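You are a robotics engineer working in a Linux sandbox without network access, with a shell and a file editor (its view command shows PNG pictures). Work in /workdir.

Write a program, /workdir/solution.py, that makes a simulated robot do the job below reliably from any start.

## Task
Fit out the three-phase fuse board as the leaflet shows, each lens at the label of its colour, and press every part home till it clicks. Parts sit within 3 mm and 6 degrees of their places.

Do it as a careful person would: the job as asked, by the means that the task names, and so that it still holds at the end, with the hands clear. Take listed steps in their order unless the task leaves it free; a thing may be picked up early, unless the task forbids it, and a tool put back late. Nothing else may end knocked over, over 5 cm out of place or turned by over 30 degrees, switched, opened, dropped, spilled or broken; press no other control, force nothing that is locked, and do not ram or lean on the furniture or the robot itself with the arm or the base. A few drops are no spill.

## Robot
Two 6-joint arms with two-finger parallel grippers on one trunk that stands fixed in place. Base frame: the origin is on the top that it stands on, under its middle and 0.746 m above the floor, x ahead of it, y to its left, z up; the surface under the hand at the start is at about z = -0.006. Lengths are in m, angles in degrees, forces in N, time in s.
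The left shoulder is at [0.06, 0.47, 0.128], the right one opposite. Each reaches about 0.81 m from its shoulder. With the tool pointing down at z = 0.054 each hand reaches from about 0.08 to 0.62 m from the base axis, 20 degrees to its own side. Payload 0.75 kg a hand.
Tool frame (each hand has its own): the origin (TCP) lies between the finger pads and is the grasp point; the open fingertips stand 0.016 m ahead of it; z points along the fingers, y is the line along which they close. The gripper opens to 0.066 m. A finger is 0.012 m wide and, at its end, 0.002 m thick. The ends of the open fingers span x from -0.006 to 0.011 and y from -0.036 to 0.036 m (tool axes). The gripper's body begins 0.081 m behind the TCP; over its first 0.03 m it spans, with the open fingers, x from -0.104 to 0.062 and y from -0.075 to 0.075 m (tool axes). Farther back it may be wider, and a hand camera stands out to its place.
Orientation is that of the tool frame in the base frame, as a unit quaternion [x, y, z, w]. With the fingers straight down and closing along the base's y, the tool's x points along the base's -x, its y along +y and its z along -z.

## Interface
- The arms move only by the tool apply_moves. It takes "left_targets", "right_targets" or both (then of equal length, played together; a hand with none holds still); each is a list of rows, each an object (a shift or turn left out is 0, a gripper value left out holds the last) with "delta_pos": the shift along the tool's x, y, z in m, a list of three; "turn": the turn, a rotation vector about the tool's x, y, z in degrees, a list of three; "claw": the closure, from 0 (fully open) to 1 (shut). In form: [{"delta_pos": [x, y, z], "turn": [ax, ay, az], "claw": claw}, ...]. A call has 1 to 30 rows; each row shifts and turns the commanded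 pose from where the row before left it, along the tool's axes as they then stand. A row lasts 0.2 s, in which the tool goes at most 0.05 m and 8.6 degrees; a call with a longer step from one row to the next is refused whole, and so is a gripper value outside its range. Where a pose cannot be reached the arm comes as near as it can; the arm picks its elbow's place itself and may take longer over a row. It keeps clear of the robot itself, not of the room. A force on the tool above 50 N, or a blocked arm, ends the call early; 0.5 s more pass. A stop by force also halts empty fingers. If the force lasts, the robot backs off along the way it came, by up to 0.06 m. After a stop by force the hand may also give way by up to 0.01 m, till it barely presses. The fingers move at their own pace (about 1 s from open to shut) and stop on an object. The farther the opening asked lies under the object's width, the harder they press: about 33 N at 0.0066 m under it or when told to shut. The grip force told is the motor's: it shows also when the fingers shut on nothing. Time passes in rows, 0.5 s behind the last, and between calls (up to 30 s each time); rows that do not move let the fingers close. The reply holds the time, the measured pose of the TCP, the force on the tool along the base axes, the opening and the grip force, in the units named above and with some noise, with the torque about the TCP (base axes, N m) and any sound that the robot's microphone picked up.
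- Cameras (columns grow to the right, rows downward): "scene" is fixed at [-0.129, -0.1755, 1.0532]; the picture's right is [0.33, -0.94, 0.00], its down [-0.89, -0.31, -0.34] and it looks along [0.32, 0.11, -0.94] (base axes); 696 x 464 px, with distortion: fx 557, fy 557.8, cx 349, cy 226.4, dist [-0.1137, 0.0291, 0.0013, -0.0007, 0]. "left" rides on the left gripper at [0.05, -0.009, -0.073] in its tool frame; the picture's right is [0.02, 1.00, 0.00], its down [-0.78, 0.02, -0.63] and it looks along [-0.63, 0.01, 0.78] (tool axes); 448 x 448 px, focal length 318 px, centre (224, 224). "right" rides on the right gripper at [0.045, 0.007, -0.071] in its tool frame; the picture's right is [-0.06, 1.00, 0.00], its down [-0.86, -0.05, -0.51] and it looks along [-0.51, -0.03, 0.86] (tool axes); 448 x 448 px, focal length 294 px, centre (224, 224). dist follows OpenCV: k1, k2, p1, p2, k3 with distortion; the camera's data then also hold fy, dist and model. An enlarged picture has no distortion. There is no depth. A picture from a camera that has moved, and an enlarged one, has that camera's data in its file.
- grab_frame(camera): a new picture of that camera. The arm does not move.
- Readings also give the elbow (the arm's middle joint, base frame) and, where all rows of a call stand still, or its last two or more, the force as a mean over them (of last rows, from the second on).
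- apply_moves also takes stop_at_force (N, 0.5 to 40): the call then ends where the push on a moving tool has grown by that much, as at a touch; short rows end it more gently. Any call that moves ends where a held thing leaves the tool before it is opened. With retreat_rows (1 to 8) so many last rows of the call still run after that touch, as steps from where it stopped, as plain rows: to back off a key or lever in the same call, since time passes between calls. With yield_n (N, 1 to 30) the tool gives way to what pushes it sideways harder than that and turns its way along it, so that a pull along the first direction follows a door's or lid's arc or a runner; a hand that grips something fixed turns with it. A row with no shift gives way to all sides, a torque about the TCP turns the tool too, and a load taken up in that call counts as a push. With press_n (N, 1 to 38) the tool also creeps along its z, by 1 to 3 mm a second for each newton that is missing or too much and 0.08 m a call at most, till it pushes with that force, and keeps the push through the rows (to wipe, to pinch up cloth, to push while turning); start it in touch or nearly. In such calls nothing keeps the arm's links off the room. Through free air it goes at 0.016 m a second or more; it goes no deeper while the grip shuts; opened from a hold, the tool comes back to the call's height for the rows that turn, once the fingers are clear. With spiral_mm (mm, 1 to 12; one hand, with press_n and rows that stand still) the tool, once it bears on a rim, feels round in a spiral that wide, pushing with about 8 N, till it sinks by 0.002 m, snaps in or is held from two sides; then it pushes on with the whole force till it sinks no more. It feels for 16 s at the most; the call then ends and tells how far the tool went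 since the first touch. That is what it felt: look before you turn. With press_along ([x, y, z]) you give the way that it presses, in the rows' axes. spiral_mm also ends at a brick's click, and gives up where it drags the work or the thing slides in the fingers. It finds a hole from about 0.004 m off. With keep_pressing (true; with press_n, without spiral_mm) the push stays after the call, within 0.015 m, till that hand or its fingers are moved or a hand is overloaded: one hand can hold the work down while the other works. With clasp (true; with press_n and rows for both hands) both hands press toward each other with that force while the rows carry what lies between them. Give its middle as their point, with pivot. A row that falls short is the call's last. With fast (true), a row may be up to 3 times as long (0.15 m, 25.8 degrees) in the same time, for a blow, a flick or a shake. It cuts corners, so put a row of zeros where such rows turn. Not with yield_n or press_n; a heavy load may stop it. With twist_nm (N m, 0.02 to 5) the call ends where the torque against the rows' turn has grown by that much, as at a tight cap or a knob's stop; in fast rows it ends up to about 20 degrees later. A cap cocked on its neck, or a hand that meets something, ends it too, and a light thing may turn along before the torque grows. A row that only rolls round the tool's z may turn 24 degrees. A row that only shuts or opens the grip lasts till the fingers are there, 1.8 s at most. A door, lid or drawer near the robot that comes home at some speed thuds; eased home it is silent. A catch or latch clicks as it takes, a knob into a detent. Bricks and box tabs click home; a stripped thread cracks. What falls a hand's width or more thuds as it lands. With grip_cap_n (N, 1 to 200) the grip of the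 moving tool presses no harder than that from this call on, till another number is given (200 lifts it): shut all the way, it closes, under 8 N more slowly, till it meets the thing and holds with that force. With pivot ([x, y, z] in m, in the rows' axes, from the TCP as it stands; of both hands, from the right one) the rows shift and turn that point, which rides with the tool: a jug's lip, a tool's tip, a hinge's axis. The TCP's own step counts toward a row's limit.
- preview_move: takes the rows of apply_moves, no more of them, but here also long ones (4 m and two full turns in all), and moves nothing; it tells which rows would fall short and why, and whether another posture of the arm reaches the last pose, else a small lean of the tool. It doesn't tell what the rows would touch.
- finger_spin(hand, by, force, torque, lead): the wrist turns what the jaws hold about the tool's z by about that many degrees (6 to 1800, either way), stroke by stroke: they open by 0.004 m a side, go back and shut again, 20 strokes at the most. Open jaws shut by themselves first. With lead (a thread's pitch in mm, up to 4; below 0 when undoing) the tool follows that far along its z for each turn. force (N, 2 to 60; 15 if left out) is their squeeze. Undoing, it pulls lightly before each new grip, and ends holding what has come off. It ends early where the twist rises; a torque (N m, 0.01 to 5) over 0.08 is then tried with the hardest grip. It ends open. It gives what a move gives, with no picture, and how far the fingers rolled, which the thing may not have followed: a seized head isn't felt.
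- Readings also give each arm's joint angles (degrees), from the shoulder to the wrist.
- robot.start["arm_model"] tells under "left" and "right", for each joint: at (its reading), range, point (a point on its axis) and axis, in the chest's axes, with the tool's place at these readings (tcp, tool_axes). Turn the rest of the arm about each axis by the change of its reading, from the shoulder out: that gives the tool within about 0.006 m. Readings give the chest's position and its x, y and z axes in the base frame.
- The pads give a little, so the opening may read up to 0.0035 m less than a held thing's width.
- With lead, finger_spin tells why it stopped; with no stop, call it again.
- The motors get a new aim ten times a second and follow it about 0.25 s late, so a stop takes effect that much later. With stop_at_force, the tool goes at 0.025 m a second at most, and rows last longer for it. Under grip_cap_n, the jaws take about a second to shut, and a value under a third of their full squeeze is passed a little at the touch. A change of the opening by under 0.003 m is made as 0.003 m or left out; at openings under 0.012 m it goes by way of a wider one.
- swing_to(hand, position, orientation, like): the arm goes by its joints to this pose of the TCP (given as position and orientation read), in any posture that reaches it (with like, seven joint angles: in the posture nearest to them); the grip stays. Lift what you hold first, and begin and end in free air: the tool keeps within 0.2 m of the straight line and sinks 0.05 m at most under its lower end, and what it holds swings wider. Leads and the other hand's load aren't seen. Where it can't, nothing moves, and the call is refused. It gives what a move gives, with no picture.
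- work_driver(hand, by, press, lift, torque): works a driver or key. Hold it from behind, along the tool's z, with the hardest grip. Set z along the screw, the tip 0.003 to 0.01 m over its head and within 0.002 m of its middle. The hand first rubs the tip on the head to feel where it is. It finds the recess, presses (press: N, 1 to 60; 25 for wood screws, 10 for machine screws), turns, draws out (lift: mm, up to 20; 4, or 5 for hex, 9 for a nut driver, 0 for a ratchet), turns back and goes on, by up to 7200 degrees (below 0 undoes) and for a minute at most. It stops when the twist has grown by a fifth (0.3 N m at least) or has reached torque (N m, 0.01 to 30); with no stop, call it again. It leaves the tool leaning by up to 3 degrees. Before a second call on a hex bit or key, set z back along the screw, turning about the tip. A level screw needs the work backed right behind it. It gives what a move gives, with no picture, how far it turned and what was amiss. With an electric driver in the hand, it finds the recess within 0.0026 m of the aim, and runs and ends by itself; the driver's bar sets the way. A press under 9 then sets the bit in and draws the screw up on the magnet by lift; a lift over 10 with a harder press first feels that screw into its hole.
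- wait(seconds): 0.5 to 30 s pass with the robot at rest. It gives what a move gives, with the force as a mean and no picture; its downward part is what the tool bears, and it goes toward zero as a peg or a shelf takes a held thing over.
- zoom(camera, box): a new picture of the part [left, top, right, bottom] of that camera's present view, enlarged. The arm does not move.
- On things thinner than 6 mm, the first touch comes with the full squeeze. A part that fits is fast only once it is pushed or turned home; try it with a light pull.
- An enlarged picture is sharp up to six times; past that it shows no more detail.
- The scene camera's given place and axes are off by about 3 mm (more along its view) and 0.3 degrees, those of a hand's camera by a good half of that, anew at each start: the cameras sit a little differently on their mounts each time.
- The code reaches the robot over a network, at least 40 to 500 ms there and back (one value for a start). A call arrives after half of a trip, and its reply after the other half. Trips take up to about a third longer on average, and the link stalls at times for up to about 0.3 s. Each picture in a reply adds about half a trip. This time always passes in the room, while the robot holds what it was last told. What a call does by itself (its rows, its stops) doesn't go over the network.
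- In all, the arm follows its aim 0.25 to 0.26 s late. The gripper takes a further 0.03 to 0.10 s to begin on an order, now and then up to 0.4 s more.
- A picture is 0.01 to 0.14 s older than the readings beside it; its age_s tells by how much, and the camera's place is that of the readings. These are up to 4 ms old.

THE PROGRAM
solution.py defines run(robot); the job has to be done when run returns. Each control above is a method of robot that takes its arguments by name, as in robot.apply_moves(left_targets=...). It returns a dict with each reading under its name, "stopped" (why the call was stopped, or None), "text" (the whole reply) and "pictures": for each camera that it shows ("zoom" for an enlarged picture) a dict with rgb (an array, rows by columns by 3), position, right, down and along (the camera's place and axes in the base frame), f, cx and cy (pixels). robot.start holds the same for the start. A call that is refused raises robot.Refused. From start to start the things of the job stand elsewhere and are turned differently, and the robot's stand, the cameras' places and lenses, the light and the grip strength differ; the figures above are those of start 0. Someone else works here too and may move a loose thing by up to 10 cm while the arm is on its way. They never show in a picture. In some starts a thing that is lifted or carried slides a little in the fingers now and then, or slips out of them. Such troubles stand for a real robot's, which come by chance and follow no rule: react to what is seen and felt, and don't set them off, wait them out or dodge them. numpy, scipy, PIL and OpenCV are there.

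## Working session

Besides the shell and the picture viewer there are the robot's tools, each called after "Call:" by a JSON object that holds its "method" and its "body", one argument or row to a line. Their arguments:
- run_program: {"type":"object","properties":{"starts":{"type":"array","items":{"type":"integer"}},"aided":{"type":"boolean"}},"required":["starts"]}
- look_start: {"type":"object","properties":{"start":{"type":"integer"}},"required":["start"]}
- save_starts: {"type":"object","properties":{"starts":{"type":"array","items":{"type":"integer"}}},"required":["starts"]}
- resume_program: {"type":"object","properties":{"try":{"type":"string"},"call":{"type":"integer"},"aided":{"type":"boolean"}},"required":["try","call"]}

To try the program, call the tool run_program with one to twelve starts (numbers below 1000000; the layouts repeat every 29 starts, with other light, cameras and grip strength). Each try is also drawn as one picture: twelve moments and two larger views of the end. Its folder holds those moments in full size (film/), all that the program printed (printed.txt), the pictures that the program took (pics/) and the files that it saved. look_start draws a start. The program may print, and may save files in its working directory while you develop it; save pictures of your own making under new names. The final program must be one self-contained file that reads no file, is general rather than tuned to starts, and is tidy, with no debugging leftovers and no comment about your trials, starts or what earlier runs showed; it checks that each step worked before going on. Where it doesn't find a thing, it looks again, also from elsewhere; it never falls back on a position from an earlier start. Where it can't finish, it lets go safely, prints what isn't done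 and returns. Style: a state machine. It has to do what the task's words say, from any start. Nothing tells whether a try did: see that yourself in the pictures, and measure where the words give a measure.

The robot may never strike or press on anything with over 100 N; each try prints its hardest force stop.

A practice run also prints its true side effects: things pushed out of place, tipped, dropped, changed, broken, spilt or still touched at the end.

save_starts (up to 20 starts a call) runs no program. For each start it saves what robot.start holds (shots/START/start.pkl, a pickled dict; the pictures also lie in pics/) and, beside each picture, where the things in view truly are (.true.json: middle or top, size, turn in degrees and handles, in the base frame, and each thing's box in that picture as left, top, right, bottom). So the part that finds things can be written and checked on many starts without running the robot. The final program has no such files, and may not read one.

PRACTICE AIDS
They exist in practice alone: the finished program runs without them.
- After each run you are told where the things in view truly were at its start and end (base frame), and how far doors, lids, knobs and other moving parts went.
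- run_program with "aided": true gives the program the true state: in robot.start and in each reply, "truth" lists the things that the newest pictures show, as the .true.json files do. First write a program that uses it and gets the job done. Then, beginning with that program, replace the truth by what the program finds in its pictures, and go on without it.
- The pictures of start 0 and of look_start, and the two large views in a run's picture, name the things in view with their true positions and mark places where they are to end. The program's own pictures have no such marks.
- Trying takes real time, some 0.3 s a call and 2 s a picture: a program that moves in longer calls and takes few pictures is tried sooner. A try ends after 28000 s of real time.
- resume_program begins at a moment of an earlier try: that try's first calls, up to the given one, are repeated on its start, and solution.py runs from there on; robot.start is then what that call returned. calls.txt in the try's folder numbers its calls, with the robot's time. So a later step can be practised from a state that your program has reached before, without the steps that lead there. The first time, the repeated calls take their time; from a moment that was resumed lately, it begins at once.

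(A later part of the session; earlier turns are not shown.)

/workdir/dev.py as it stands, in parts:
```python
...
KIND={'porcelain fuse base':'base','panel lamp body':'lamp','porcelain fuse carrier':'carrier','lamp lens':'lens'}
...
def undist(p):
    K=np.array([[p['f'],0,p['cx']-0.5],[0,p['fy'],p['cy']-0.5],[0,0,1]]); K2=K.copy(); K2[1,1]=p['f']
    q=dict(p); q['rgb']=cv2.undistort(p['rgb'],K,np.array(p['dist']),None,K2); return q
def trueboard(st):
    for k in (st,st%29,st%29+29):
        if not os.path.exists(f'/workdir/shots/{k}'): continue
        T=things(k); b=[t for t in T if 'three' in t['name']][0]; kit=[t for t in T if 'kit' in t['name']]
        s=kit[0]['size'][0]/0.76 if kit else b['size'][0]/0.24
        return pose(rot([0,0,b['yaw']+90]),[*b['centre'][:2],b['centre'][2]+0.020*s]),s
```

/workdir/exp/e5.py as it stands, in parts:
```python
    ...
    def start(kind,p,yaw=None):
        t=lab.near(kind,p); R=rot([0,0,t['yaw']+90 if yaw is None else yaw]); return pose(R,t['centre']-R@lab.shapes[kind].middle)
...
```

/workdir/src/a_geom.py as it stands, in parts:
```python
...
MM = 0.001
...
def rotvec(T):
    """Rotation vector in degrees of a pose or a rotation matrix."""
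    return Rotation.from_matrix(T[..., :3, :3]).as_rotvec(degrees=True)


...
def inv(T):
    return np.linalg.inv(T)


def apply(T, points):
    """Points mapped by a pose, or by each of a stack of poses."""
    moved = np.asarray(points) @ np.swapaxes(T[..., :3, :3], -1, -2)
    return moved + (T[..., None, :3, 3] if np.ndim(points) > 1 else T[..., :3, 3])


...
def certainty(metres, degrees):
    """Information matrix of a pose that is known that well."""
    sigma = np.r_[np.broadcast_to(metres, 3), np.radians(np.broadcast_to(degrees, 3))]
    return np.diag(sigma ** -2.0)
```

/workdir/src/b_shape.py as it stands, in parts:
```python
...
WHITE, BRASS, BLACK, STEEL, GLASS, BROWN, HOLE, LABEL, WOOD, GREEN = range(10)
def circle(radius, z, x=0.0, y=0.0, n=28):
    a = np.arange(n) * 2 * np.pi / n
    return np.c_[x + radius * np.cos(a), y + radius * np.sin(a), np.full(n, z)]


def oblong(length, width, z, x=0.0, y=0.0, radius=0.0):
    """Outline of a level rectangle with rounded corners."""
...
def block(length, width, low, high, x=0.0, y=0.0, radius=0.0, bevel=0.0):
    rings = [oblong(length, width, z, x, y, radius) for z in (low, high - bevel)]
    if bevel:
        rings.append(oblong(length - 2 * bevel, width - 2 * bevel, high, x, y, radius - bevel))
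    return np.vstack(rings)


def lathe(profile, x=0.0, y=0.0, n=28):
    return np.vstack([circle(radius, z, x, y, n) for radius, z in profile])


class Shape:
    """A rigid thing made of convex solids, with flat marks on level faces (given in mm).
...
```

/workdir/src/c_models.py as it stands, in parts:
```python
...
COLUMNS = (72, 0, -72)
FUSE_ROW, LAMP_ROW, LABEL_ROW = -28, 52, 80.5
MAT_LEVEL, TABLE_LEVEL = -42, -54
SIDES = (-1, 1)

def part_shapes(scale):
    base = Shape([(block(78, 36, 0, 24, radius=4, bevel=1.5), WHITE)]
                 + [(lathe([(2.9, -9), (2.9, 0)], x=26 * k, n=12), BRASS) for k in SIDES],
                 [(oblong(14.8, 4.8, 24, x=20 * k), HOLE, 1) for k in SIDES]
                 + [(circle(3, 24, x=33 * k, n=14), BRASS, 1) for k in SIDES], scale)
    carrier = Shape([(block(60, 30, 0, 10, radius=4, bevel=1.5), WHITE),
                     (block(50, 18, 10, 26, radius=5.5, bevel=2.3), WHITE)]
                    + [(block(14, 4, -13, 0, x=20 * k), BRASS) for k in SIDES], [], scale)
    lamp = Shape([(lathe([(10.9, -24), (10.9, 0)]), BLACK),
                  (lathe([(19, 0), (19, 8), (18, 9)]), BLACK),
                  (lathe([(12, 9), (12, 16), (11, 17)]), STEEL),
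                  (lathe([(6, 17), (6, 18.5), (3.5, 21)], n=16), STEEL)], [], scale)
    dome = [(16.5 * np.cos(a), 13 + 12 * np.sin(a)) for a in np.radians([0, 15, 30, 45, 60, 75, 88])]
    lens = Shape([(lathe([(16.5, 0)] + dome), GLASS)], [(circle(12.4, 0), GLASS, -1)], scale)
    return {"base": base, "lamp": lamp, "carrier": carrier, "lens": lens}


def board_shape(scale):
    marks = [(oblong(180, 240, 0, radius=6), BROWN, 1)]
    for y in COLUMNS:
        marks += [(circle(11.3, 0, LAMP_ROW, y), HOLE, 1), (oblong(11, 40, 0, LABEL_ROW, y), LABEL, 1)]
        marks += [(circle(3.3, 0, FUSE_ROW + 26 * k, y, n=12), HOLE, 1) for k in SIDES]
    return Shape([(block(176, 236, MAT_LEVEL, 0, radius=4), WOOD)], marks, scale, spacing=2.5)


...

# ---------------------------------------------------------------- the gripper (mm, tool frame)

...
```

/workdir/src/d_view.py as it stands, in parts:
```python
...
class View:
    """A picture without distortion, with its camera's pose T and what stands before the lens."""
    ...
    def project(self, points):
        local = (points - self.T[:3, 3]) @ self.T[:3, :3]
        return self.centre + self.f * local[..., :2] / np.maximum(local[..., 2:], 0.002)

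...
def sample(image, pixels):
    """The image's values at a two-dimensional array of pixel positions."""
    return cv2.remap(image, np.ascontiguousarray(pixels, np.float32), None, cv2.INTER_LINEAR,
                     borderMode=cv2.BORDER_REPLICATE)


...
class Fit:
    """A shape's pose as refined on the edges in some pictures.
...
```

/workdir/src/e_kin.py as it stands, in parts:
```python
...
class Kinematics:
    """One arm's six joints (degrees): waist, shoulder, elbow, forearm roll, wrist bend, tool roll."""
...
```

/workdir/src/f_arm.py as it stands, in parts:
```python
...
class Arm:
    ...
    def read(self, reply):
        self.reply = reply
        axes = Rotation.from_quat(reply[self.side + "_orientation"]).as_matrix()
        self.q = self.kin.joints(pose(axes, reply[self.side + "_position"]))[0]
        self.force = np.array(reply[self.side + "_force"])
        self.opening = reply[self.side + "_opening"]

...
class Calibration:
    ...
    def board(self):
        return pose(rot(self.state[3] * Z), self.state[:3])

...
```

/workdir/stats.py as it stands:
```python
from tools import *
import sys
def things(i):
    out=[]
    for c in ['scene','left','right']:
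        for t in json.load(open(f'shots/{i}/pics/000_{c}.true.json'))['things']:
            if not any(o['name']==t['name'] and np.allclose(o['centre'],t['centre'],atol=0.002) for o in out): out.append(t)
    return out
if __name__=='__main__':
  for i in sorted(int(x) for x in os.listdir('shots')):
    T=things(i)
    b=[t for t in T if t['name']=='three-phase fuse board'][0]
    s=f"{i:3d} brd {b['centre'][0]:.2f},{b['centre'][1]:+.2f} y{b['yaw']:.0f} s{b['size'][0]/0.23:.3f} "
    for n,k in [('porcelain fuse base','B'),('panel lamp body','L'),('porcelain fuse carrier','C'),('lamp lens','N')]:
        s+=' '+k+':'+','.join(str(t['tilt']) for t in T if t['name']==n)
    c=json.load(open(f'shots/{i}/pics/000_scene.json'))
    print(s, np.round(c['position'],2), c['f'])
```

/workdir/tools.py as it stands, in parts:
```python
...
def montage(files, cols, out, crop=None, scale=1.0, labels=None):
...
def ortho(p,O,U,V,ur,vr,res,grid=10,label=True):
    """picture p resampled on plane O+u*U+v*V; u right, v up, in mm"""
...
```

View /workdir/tmp/m.png

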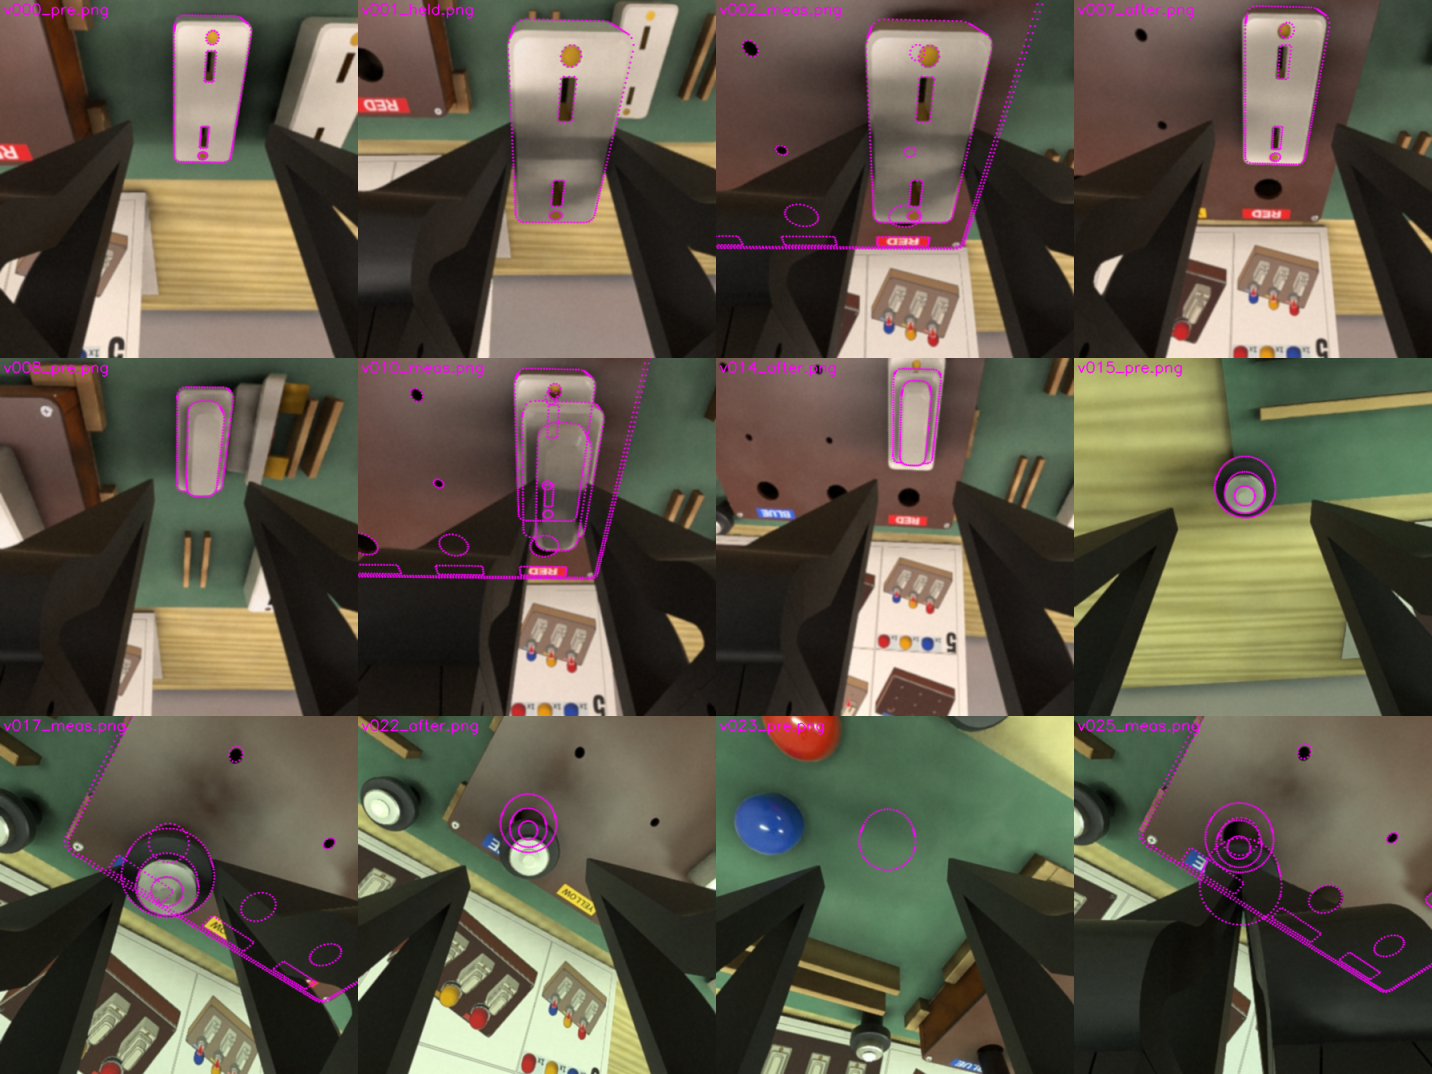

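```bash
cd /workdir && python3 -c "
from dev import *
np.set_printoptions(precision=3)
names={}
for st in range(29):
    B,s=trueboard(st); T=things(st)
    out=''
    for t in T:
        p=apply(inv(B),np.array(t['centre'] if 'centre' in t else t['top']))
        if 'leaflet' in t['name']: out=f'leaf {p[:2]} {t[\"size\"]} yaw{t[\"yaw\"]-rotvec(B)[2]:.0f} '+out
        elif t['name'] in KIND:
            if p[0]>0.125: out+=f' {KIND[t[\"name\"]]}{p[:2]}'
        else: names.setdefault(t['name'],[]).append(t.get('centre',t.get('top')))
    print(st,out)
for k,v in names.items():
    v=np.array(v); print(k,len(v),v.min(0),v.max(0))
S=pickle.load(open('shots/0/start.pkl','rb')); print(S['arm_model']['left']['range']); k=Kinematics(S['arm_model']['left'],np.array(S['chest position'])); print(k.lengths,k.crook,k.sign,k.shoulder); print(S.keys())
"

```

```text
0 leaf [ 0.246 -0.058] [0.407, 0.187, 0.257] yaw-89 
1 leaf [ 0.257 -0.001] [0.452, 0.207, 0.285] yaw-90 
2 leaf [ 0.254 -0.035] [0.395, 0.181, 0.25] yaw-87 
3 leaf [0.267 0.056] [0.397, 0.182, 0.251] yaw-86  base[0.133 0.34 ]
4 leaf [ 0.261 -0.004] [0.431, 0.198, 0.273] yaw-89  carrier[0.161 0.298]
5 leaf [ 0.25  -0.031] [0.447, 0.205, 0.283] yaw-89 
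6 leaf [0.263 0.004] [0.439, 0.201, 0.277] yaw-90  carrier[0.178 0.317]
7 leaf [0.26  0.012] [0.45, 0.206, 0.284] yaw-91  base[0.151 0.331]
8 leaf [ 0.267 -0.023] [0.406, 0.186, 0.256] yaw-92 
9 
10 leaf [ 0.271 -0.078] [0.418, 0.192, 0.264] yaw-90  base[0.152 0.341]
11 leaf [ 0.254 -0.006] [0.405, 0.186, 0.256] yaw-94  lamp[ 0.138 -0.265] carrier[0.147 0.297]
12 leaf [0.256 0.004] [0.404, 0.185, 0.255] yaw-90  base[0.156 0.36 ] lamp[ 0.148 -0.289]
13 leaf [ 0.256 -0.   ] [0.454, 0.208, 0.287] yaw-90  base[0.14  0.333] lamp[ 0.126 -0.182]
14 leaf [0.253 0.033] [0.426, 0.195, 0.269] yaw-92  base[0.175 0.319]
15 leaf [ 0.264 -0.013] [0.434, 0.199, 0.274] yaw-88  base[0.166 0.291]
16 leaf [ 0.242 -0.051] [0.388, 0.178, 0.245] yaw-89  base[0.155 0.279]
17 leaf [0.257 0.066] [0.431, 0.197, 0.272] yaw-90 
18 leaf [0.268 0.007] [0.431, 0.198, 0.272] yaw-91  base[0.149 0.318]
19 leaf [0.255 0.007] [0.421, 0.193, 0.266] yaw-93  base[0.161 0.29 ]
20 leaf [ 0.258 -0.011] [0.409, 0.188, 0.258] yaw-87  base[0.193 0.325]
21 leaf [0.255 0.036] [0.427, 0.196, 0.27] yaw-88 
22 leaf [0.255 0.008] [0.444, 0.204, 0.28] yaw-92  base[0.165 0.295]
23 leaf [ 0.258 -0.035] [0.397, 0.182, 0.251] yaw-93  base[0.147 0.283]
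24 leaf [ 0.251 -0.059] [0.416, 0.191, 0.263] yaw-92  base[0.133 0.344]
25 leaf [ 0.26  -0.046] [0.392, 0.18, 0.248] yaw-90  base[0.13  0.281]
26 
27 leaf [ 0.254 -0.014] [0.45, 0.207, 0.284] yaw-90 
28 leaf [0.254 0.029] [0.42, 0.193, 0.265] yaw-94 
three-phase fuse board 29 [ 0.31  -0.158  0.022] [0.369 0.118 0.033]
fuse board kit board 27 [ 0.311 -0.158  0.009] [0.369 0.096 0.017]
yellow link lead 13 [ 0.241 -0.647 -0.008] [0.341 0.609 0.002]
yellow link plug 21 [ 0.155 -0.458 -0.005] [0.293 0.607 0.004]
[[-175.0, 175.0], [-104.0, 70.0], [0.0, 0.0], [2.0, 178.0], [-175.0, 175.0], [-105.0, 126.0], [-175.0, 175.0]]
[0.306 0.3   0.2  ] 11.22539413043092 [-1.  1.  1. -1.  1. -1.] [0.06  0.47  0.128]
dict_keys(['stopped', 'text', 'clock', 'left_position', 'left_orientation', 'left_force', 'left_torque', 'left_opening', 'left_gripper_force', 'left_joint angles', 'left_elbow', 'right_position', 'right_orientation', 'right_force', 'right_torque', 'right_opening', 'right_gripper_force', 'right_joint angles', 'right_elbow', 'chest position', 'chest axes', 'pictures', 'arm_model'])
```

```bash
cd /workdir && python3 -c "
from dev import *
ims=[];L=[]
for st in (0,2,10,23,25,31,33,34,13,22):
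    B,s=trueboard(st); p=pickle.load(open(f'shots/{st}/start.pkl','rb'))['pictures']['scene']
    ims.append(ortho(p,B[:3,3]+[0,0,-0.03],-B[:3,1],B[:3,0],(-560,560),(-330,200),1.6,0)); L.append(st)
montage(ims,2,'tmp/m.png',labels=L)
"
```

```text
(no output)
```

View /workdir/tmp/m.png

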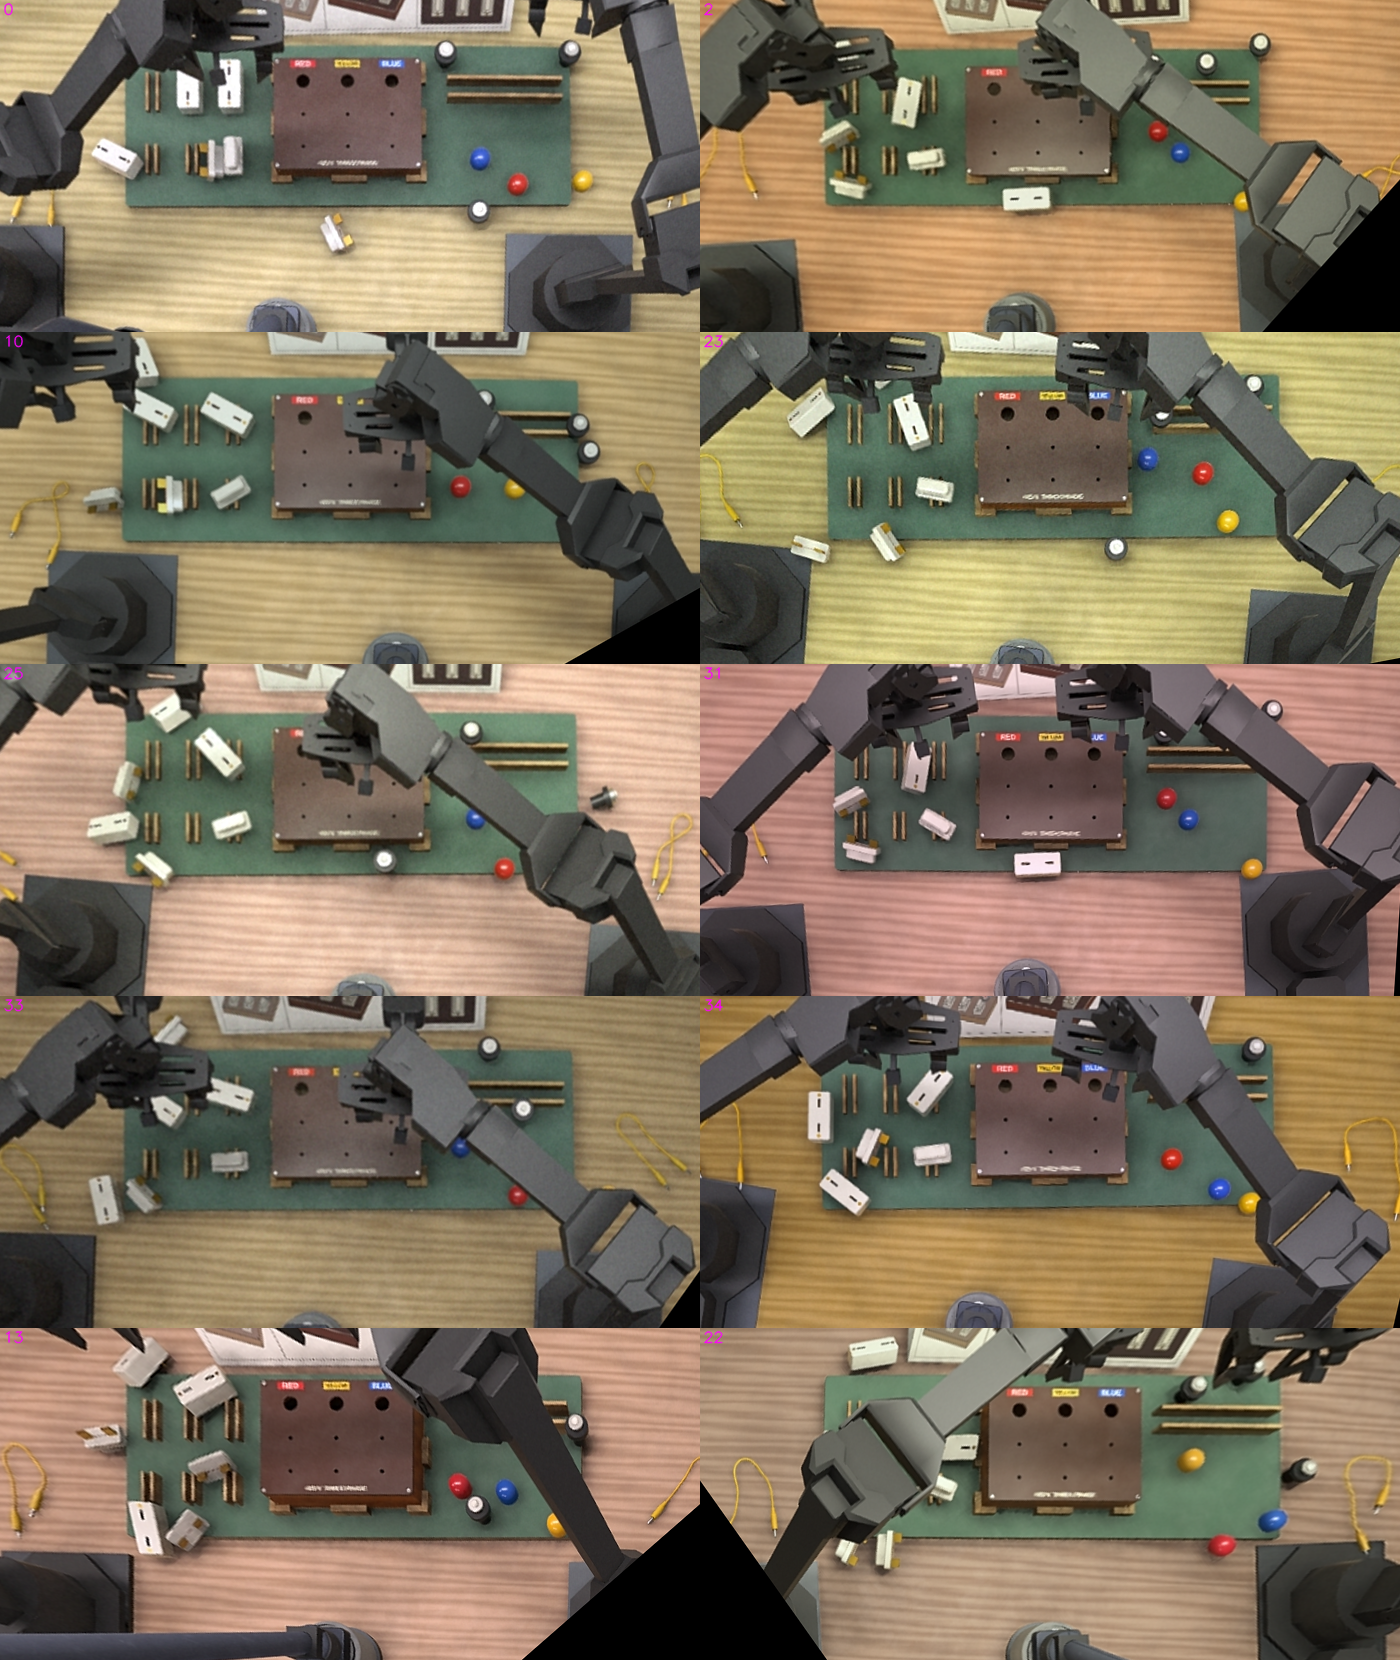

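```bash
cd /workdir && python3 -c "
from dev import *
ims=[];L=[]
for st in (0,1,2,5,9,10,12,13,14,16,22,23,24,25,29,30,31,32,33,34):
    B,s=trueboard(st); p=undist(pickle.load(open(f'shots/{st}/start.pkl','rb'))['pictures']['scene']); v=View(p)
    f=Fit(board_shape(s),B,[v],certainty([0.005,0.005,0.001],[0.1,0.1,0.5]),(5,3,2))
    us=np.arange(-390,390,1.1); vs=np.arange(110,-110,-1.1)
    P=np.stack(np.broadcast_arrays(vs[:,None],-us[None],np.where(us<0,-29,-16)[None]),-1)*s*MM
    im=sample(np.ascontiguousarray(p['rgb'][...,::-1]),v.project(apply(f.T,P.reshape(-1,3))).reshape(*P.shape[:2],2))
    for y in (200,268,336):
        for x in (52,-62): cv2.circle(im,(int((390-y)/1.1),int((110-x)/1.1)),2,(255,0,255),-1)
    for y in (-162,-358): cv2.circle(im,(int((390-y)/1.1),int((110-52)/1.1)),2,(255,0,255),-1)
    ims.append(np.hstack([im[:,:250],im[:,-250:]])); L.append(st)
montage(ims,3,'tmp/m.png',labels=L)
"
```

```text
(no output)
```

View /workdir/tmp/m.png

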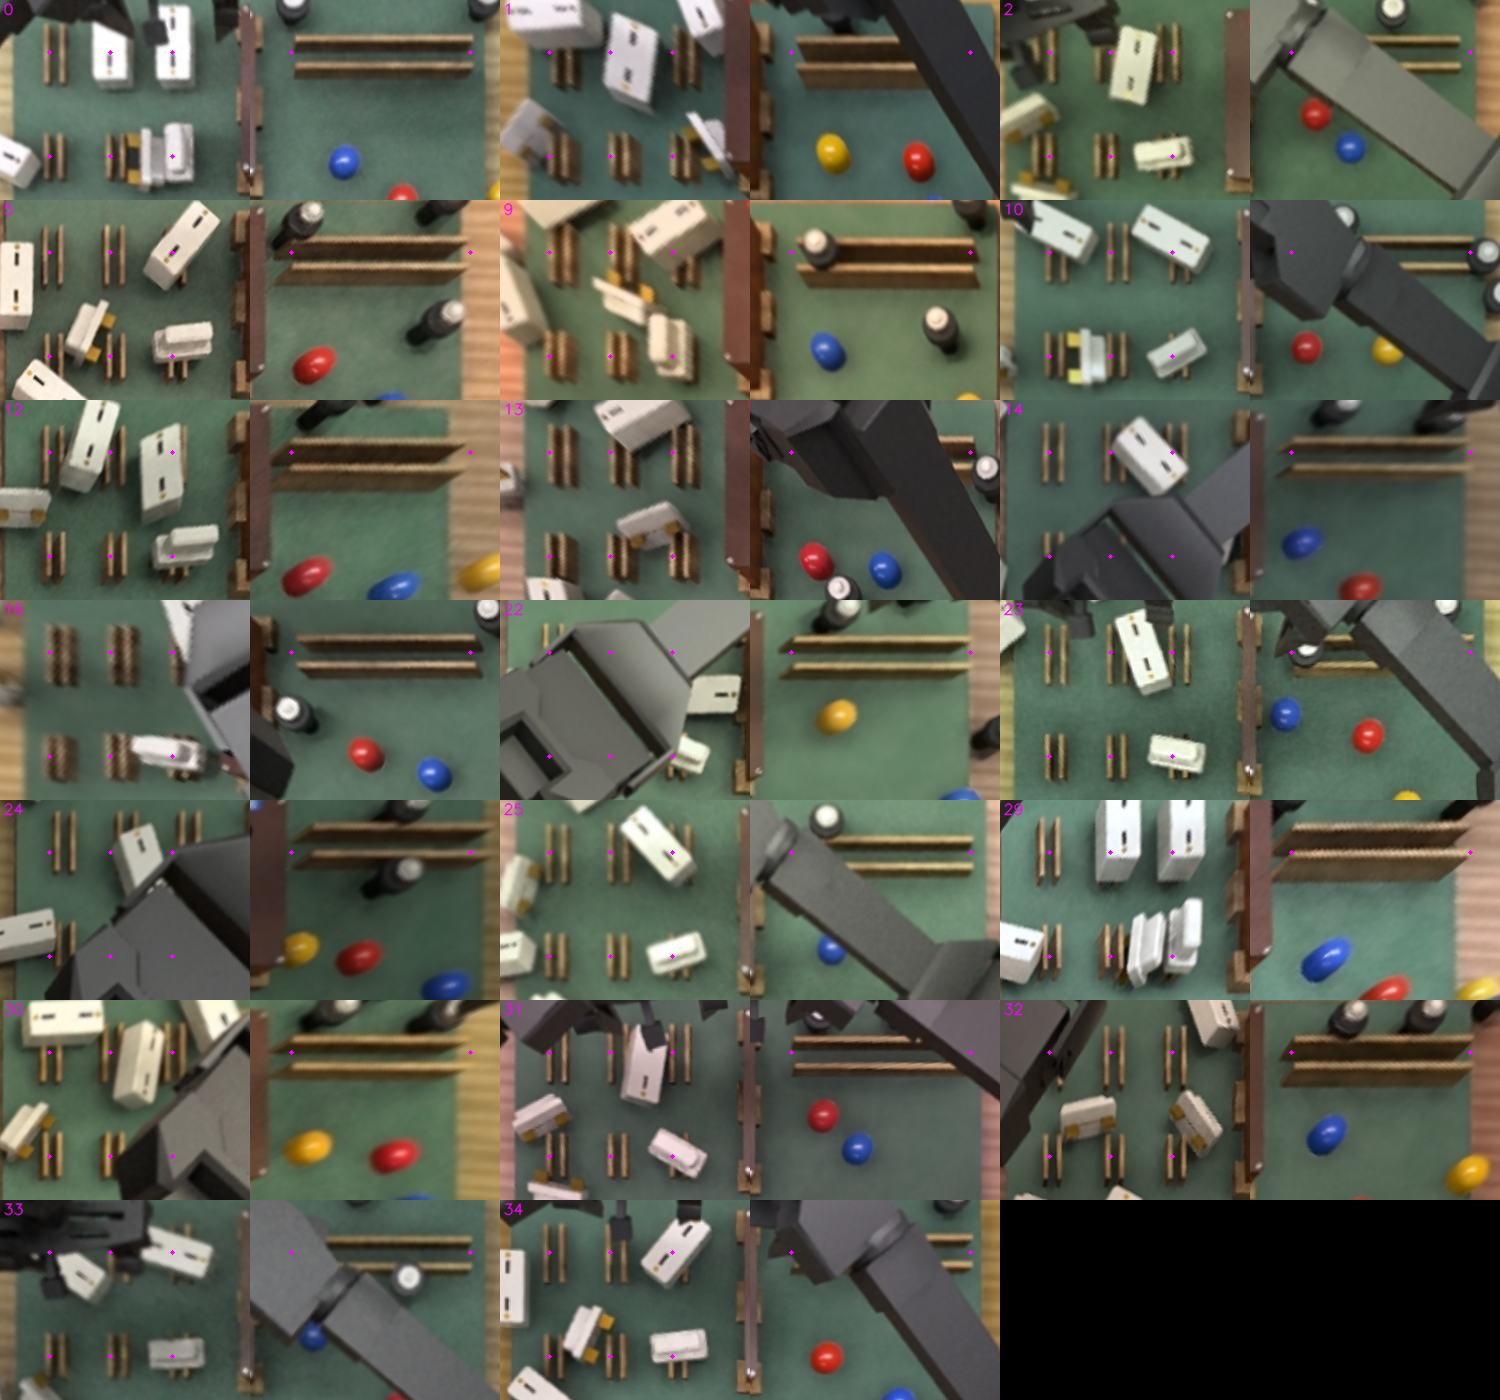

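```bash
cd /workdir && python3 - <<'E'
import re
s=open('src/c_models.py').read()
a=s.index('def part_shapes'); b=s.index('# ---------------------------------------------------------------- the gripper')
new='''DOME = [(16.5 * np.cos(a), 13 + 12 * np.sin(a)) for a in np.radians([0, 15, 30, 45, 60, 75, 88])]
SOLIDS = {
    "base": [(block(78, 36, 0, 24, radius=4, bevel=1.5), WHITE)]
    + [(lathe([(2.9, -9), (2.9, 0)], x=26 * k, n=12), BRASS) for k in SIDES],
    "lamp": [(lathe([(10.9, -24), (10.9, 0)]), BLACK), (lathe([(19, 0), (19, 8), (18, 9)]), BLACK),
             (lathe([(12, 9), (12, 16), (11, 17)]), STEEL), (lathe([(6, 17), (6, 18.5), (3.5, 21)], n=16), STEEL)],
    "carrier": [(block(60, 30, 0, 10, radius=4, bevel=1.5), WHITE), (block(50, 18, 10, 26, radius=5.5, bevel=2.3), WHITE)]
    + [(block(14, 4, -13, 0, x=20 * k), BRASS) for k in SIDES],
    "lens": [(lathe([(16.5, 0)] + DOME), GLASS)]}
MARKS = {
    "base": [(oblong(14.8, 4.8, 24, x=20 * k), HOLE, 1) for k in SIDES]
    + [(circle(3, 24, x=33 * k, n=14), BRASS, 1) for k in SIDES],
    "lamp": [], "carrier": [], "lens": [(circle(12.4, 0), GLASS, -1)]}
SEATS = {"base": (FUSE_ROW, 0, 0), "lamp": (LAMP_ROW, 0, 0), "carrier": (FUSE_ROW, 0, 24), "lens": (LAMP_ROW, 0, 9)}


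def seat_place(kind, column):
    return np.array(SEATS[kind]) + COLUMNS[column] * Y


def part_shapes(scale):
    return {kind: Shape(SOLIDS[kind], MARKS[kind], scale) for kind in SOLIDS}


def board_shape(scale, fitted=()):
    """The board with the parts that are fitted, each given as (kind, column)."""
    solids = [(block(176, 236, MAT_LEVEL, -6, radius=4), WOOD), (block(180, 240, -6, 0, radius=6), BROWN)]
    marks = []
    for y in COLUMNS:
        marks += [(circle(11.3, 0, LAMP_ROW, y), HOLE, 1), (oblong(11, 40, 0, LABEL_ROW, y), LABEL, 1)]
        marks += [(circle(3.3, 0, FUSE_ROW + 26 * k, y, n=12), HOLE, 1) for k in SIDES]
    for kind, column in fitted:
        place = seat_place(kind, column)
        solids += [(points + place, material) for points, material in SOLIDS[kind] if points[:, 2].min() >= 0]
        marks += [(outline + place, material, side) for outline, material, side in MARKS[kind] if side > 0]
    return Shape(solids, marks, scale, spacing=2.5)


def kit_shape(scale):
    """The mat with its racks and the blocks round the board."""
    solids = [(block(270, 760, TABLE_LEVEL, MAT_LEVEL, radius=8), GREEN)]
    for y, k in itertools.product((196, 264, 332), SIDES):
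        solids += [(block(64, 5, MAT_LEVEL, MAT_LEVEL + 11, 52, y + 8.5 * k), WOOD),
                   (block(48, 5, MAT_LEVEL, MAT_LEVEL + 15, -62, y + 7.5 * k), WOOD)]
    solids += [(block(6, 196, MAT_LEVEL, MAT_LEVEL + 26, 52 + 15 * k, -260), WOOD) for k in SIDES]
    return Shape(solids + [(block(200, 260, MAT_LEVEL, MAT_LEVEL + 14), WOOD)], [], scale, spacing=5)


'''
s=s[:a].rstrip('\n')+'\n'+new+s[b:]
open('src/c_models.py','w').write(s)
E
python3 -c "
from dev import *
L=pickle.load(open('runs/007_start23/log.pkl','rb')); print(type(L),len(L), L[0].keys() if isinstance(L,list) and isinstance(L[0],dict) else [type(x) for x in L[0]] if isinstance(L,list) else L.keys())
"; ls runs/010_start0/pics | head -20
```

```text
<class 'list'> 97 dict_keys(['tag', 'side', 'pic', 'truth'])
000_left.json
000_left.png
000_right.json
000_right.png
000_scene.json
000_scene.png
006_left.json
006_left.png
010_left.json
010_left.png
014_left.json
014_left.png
018_left.json
018_left.png
022_left.json
022_left.png
026_left.json
026_left.png
030_left.json
030_left.png
```

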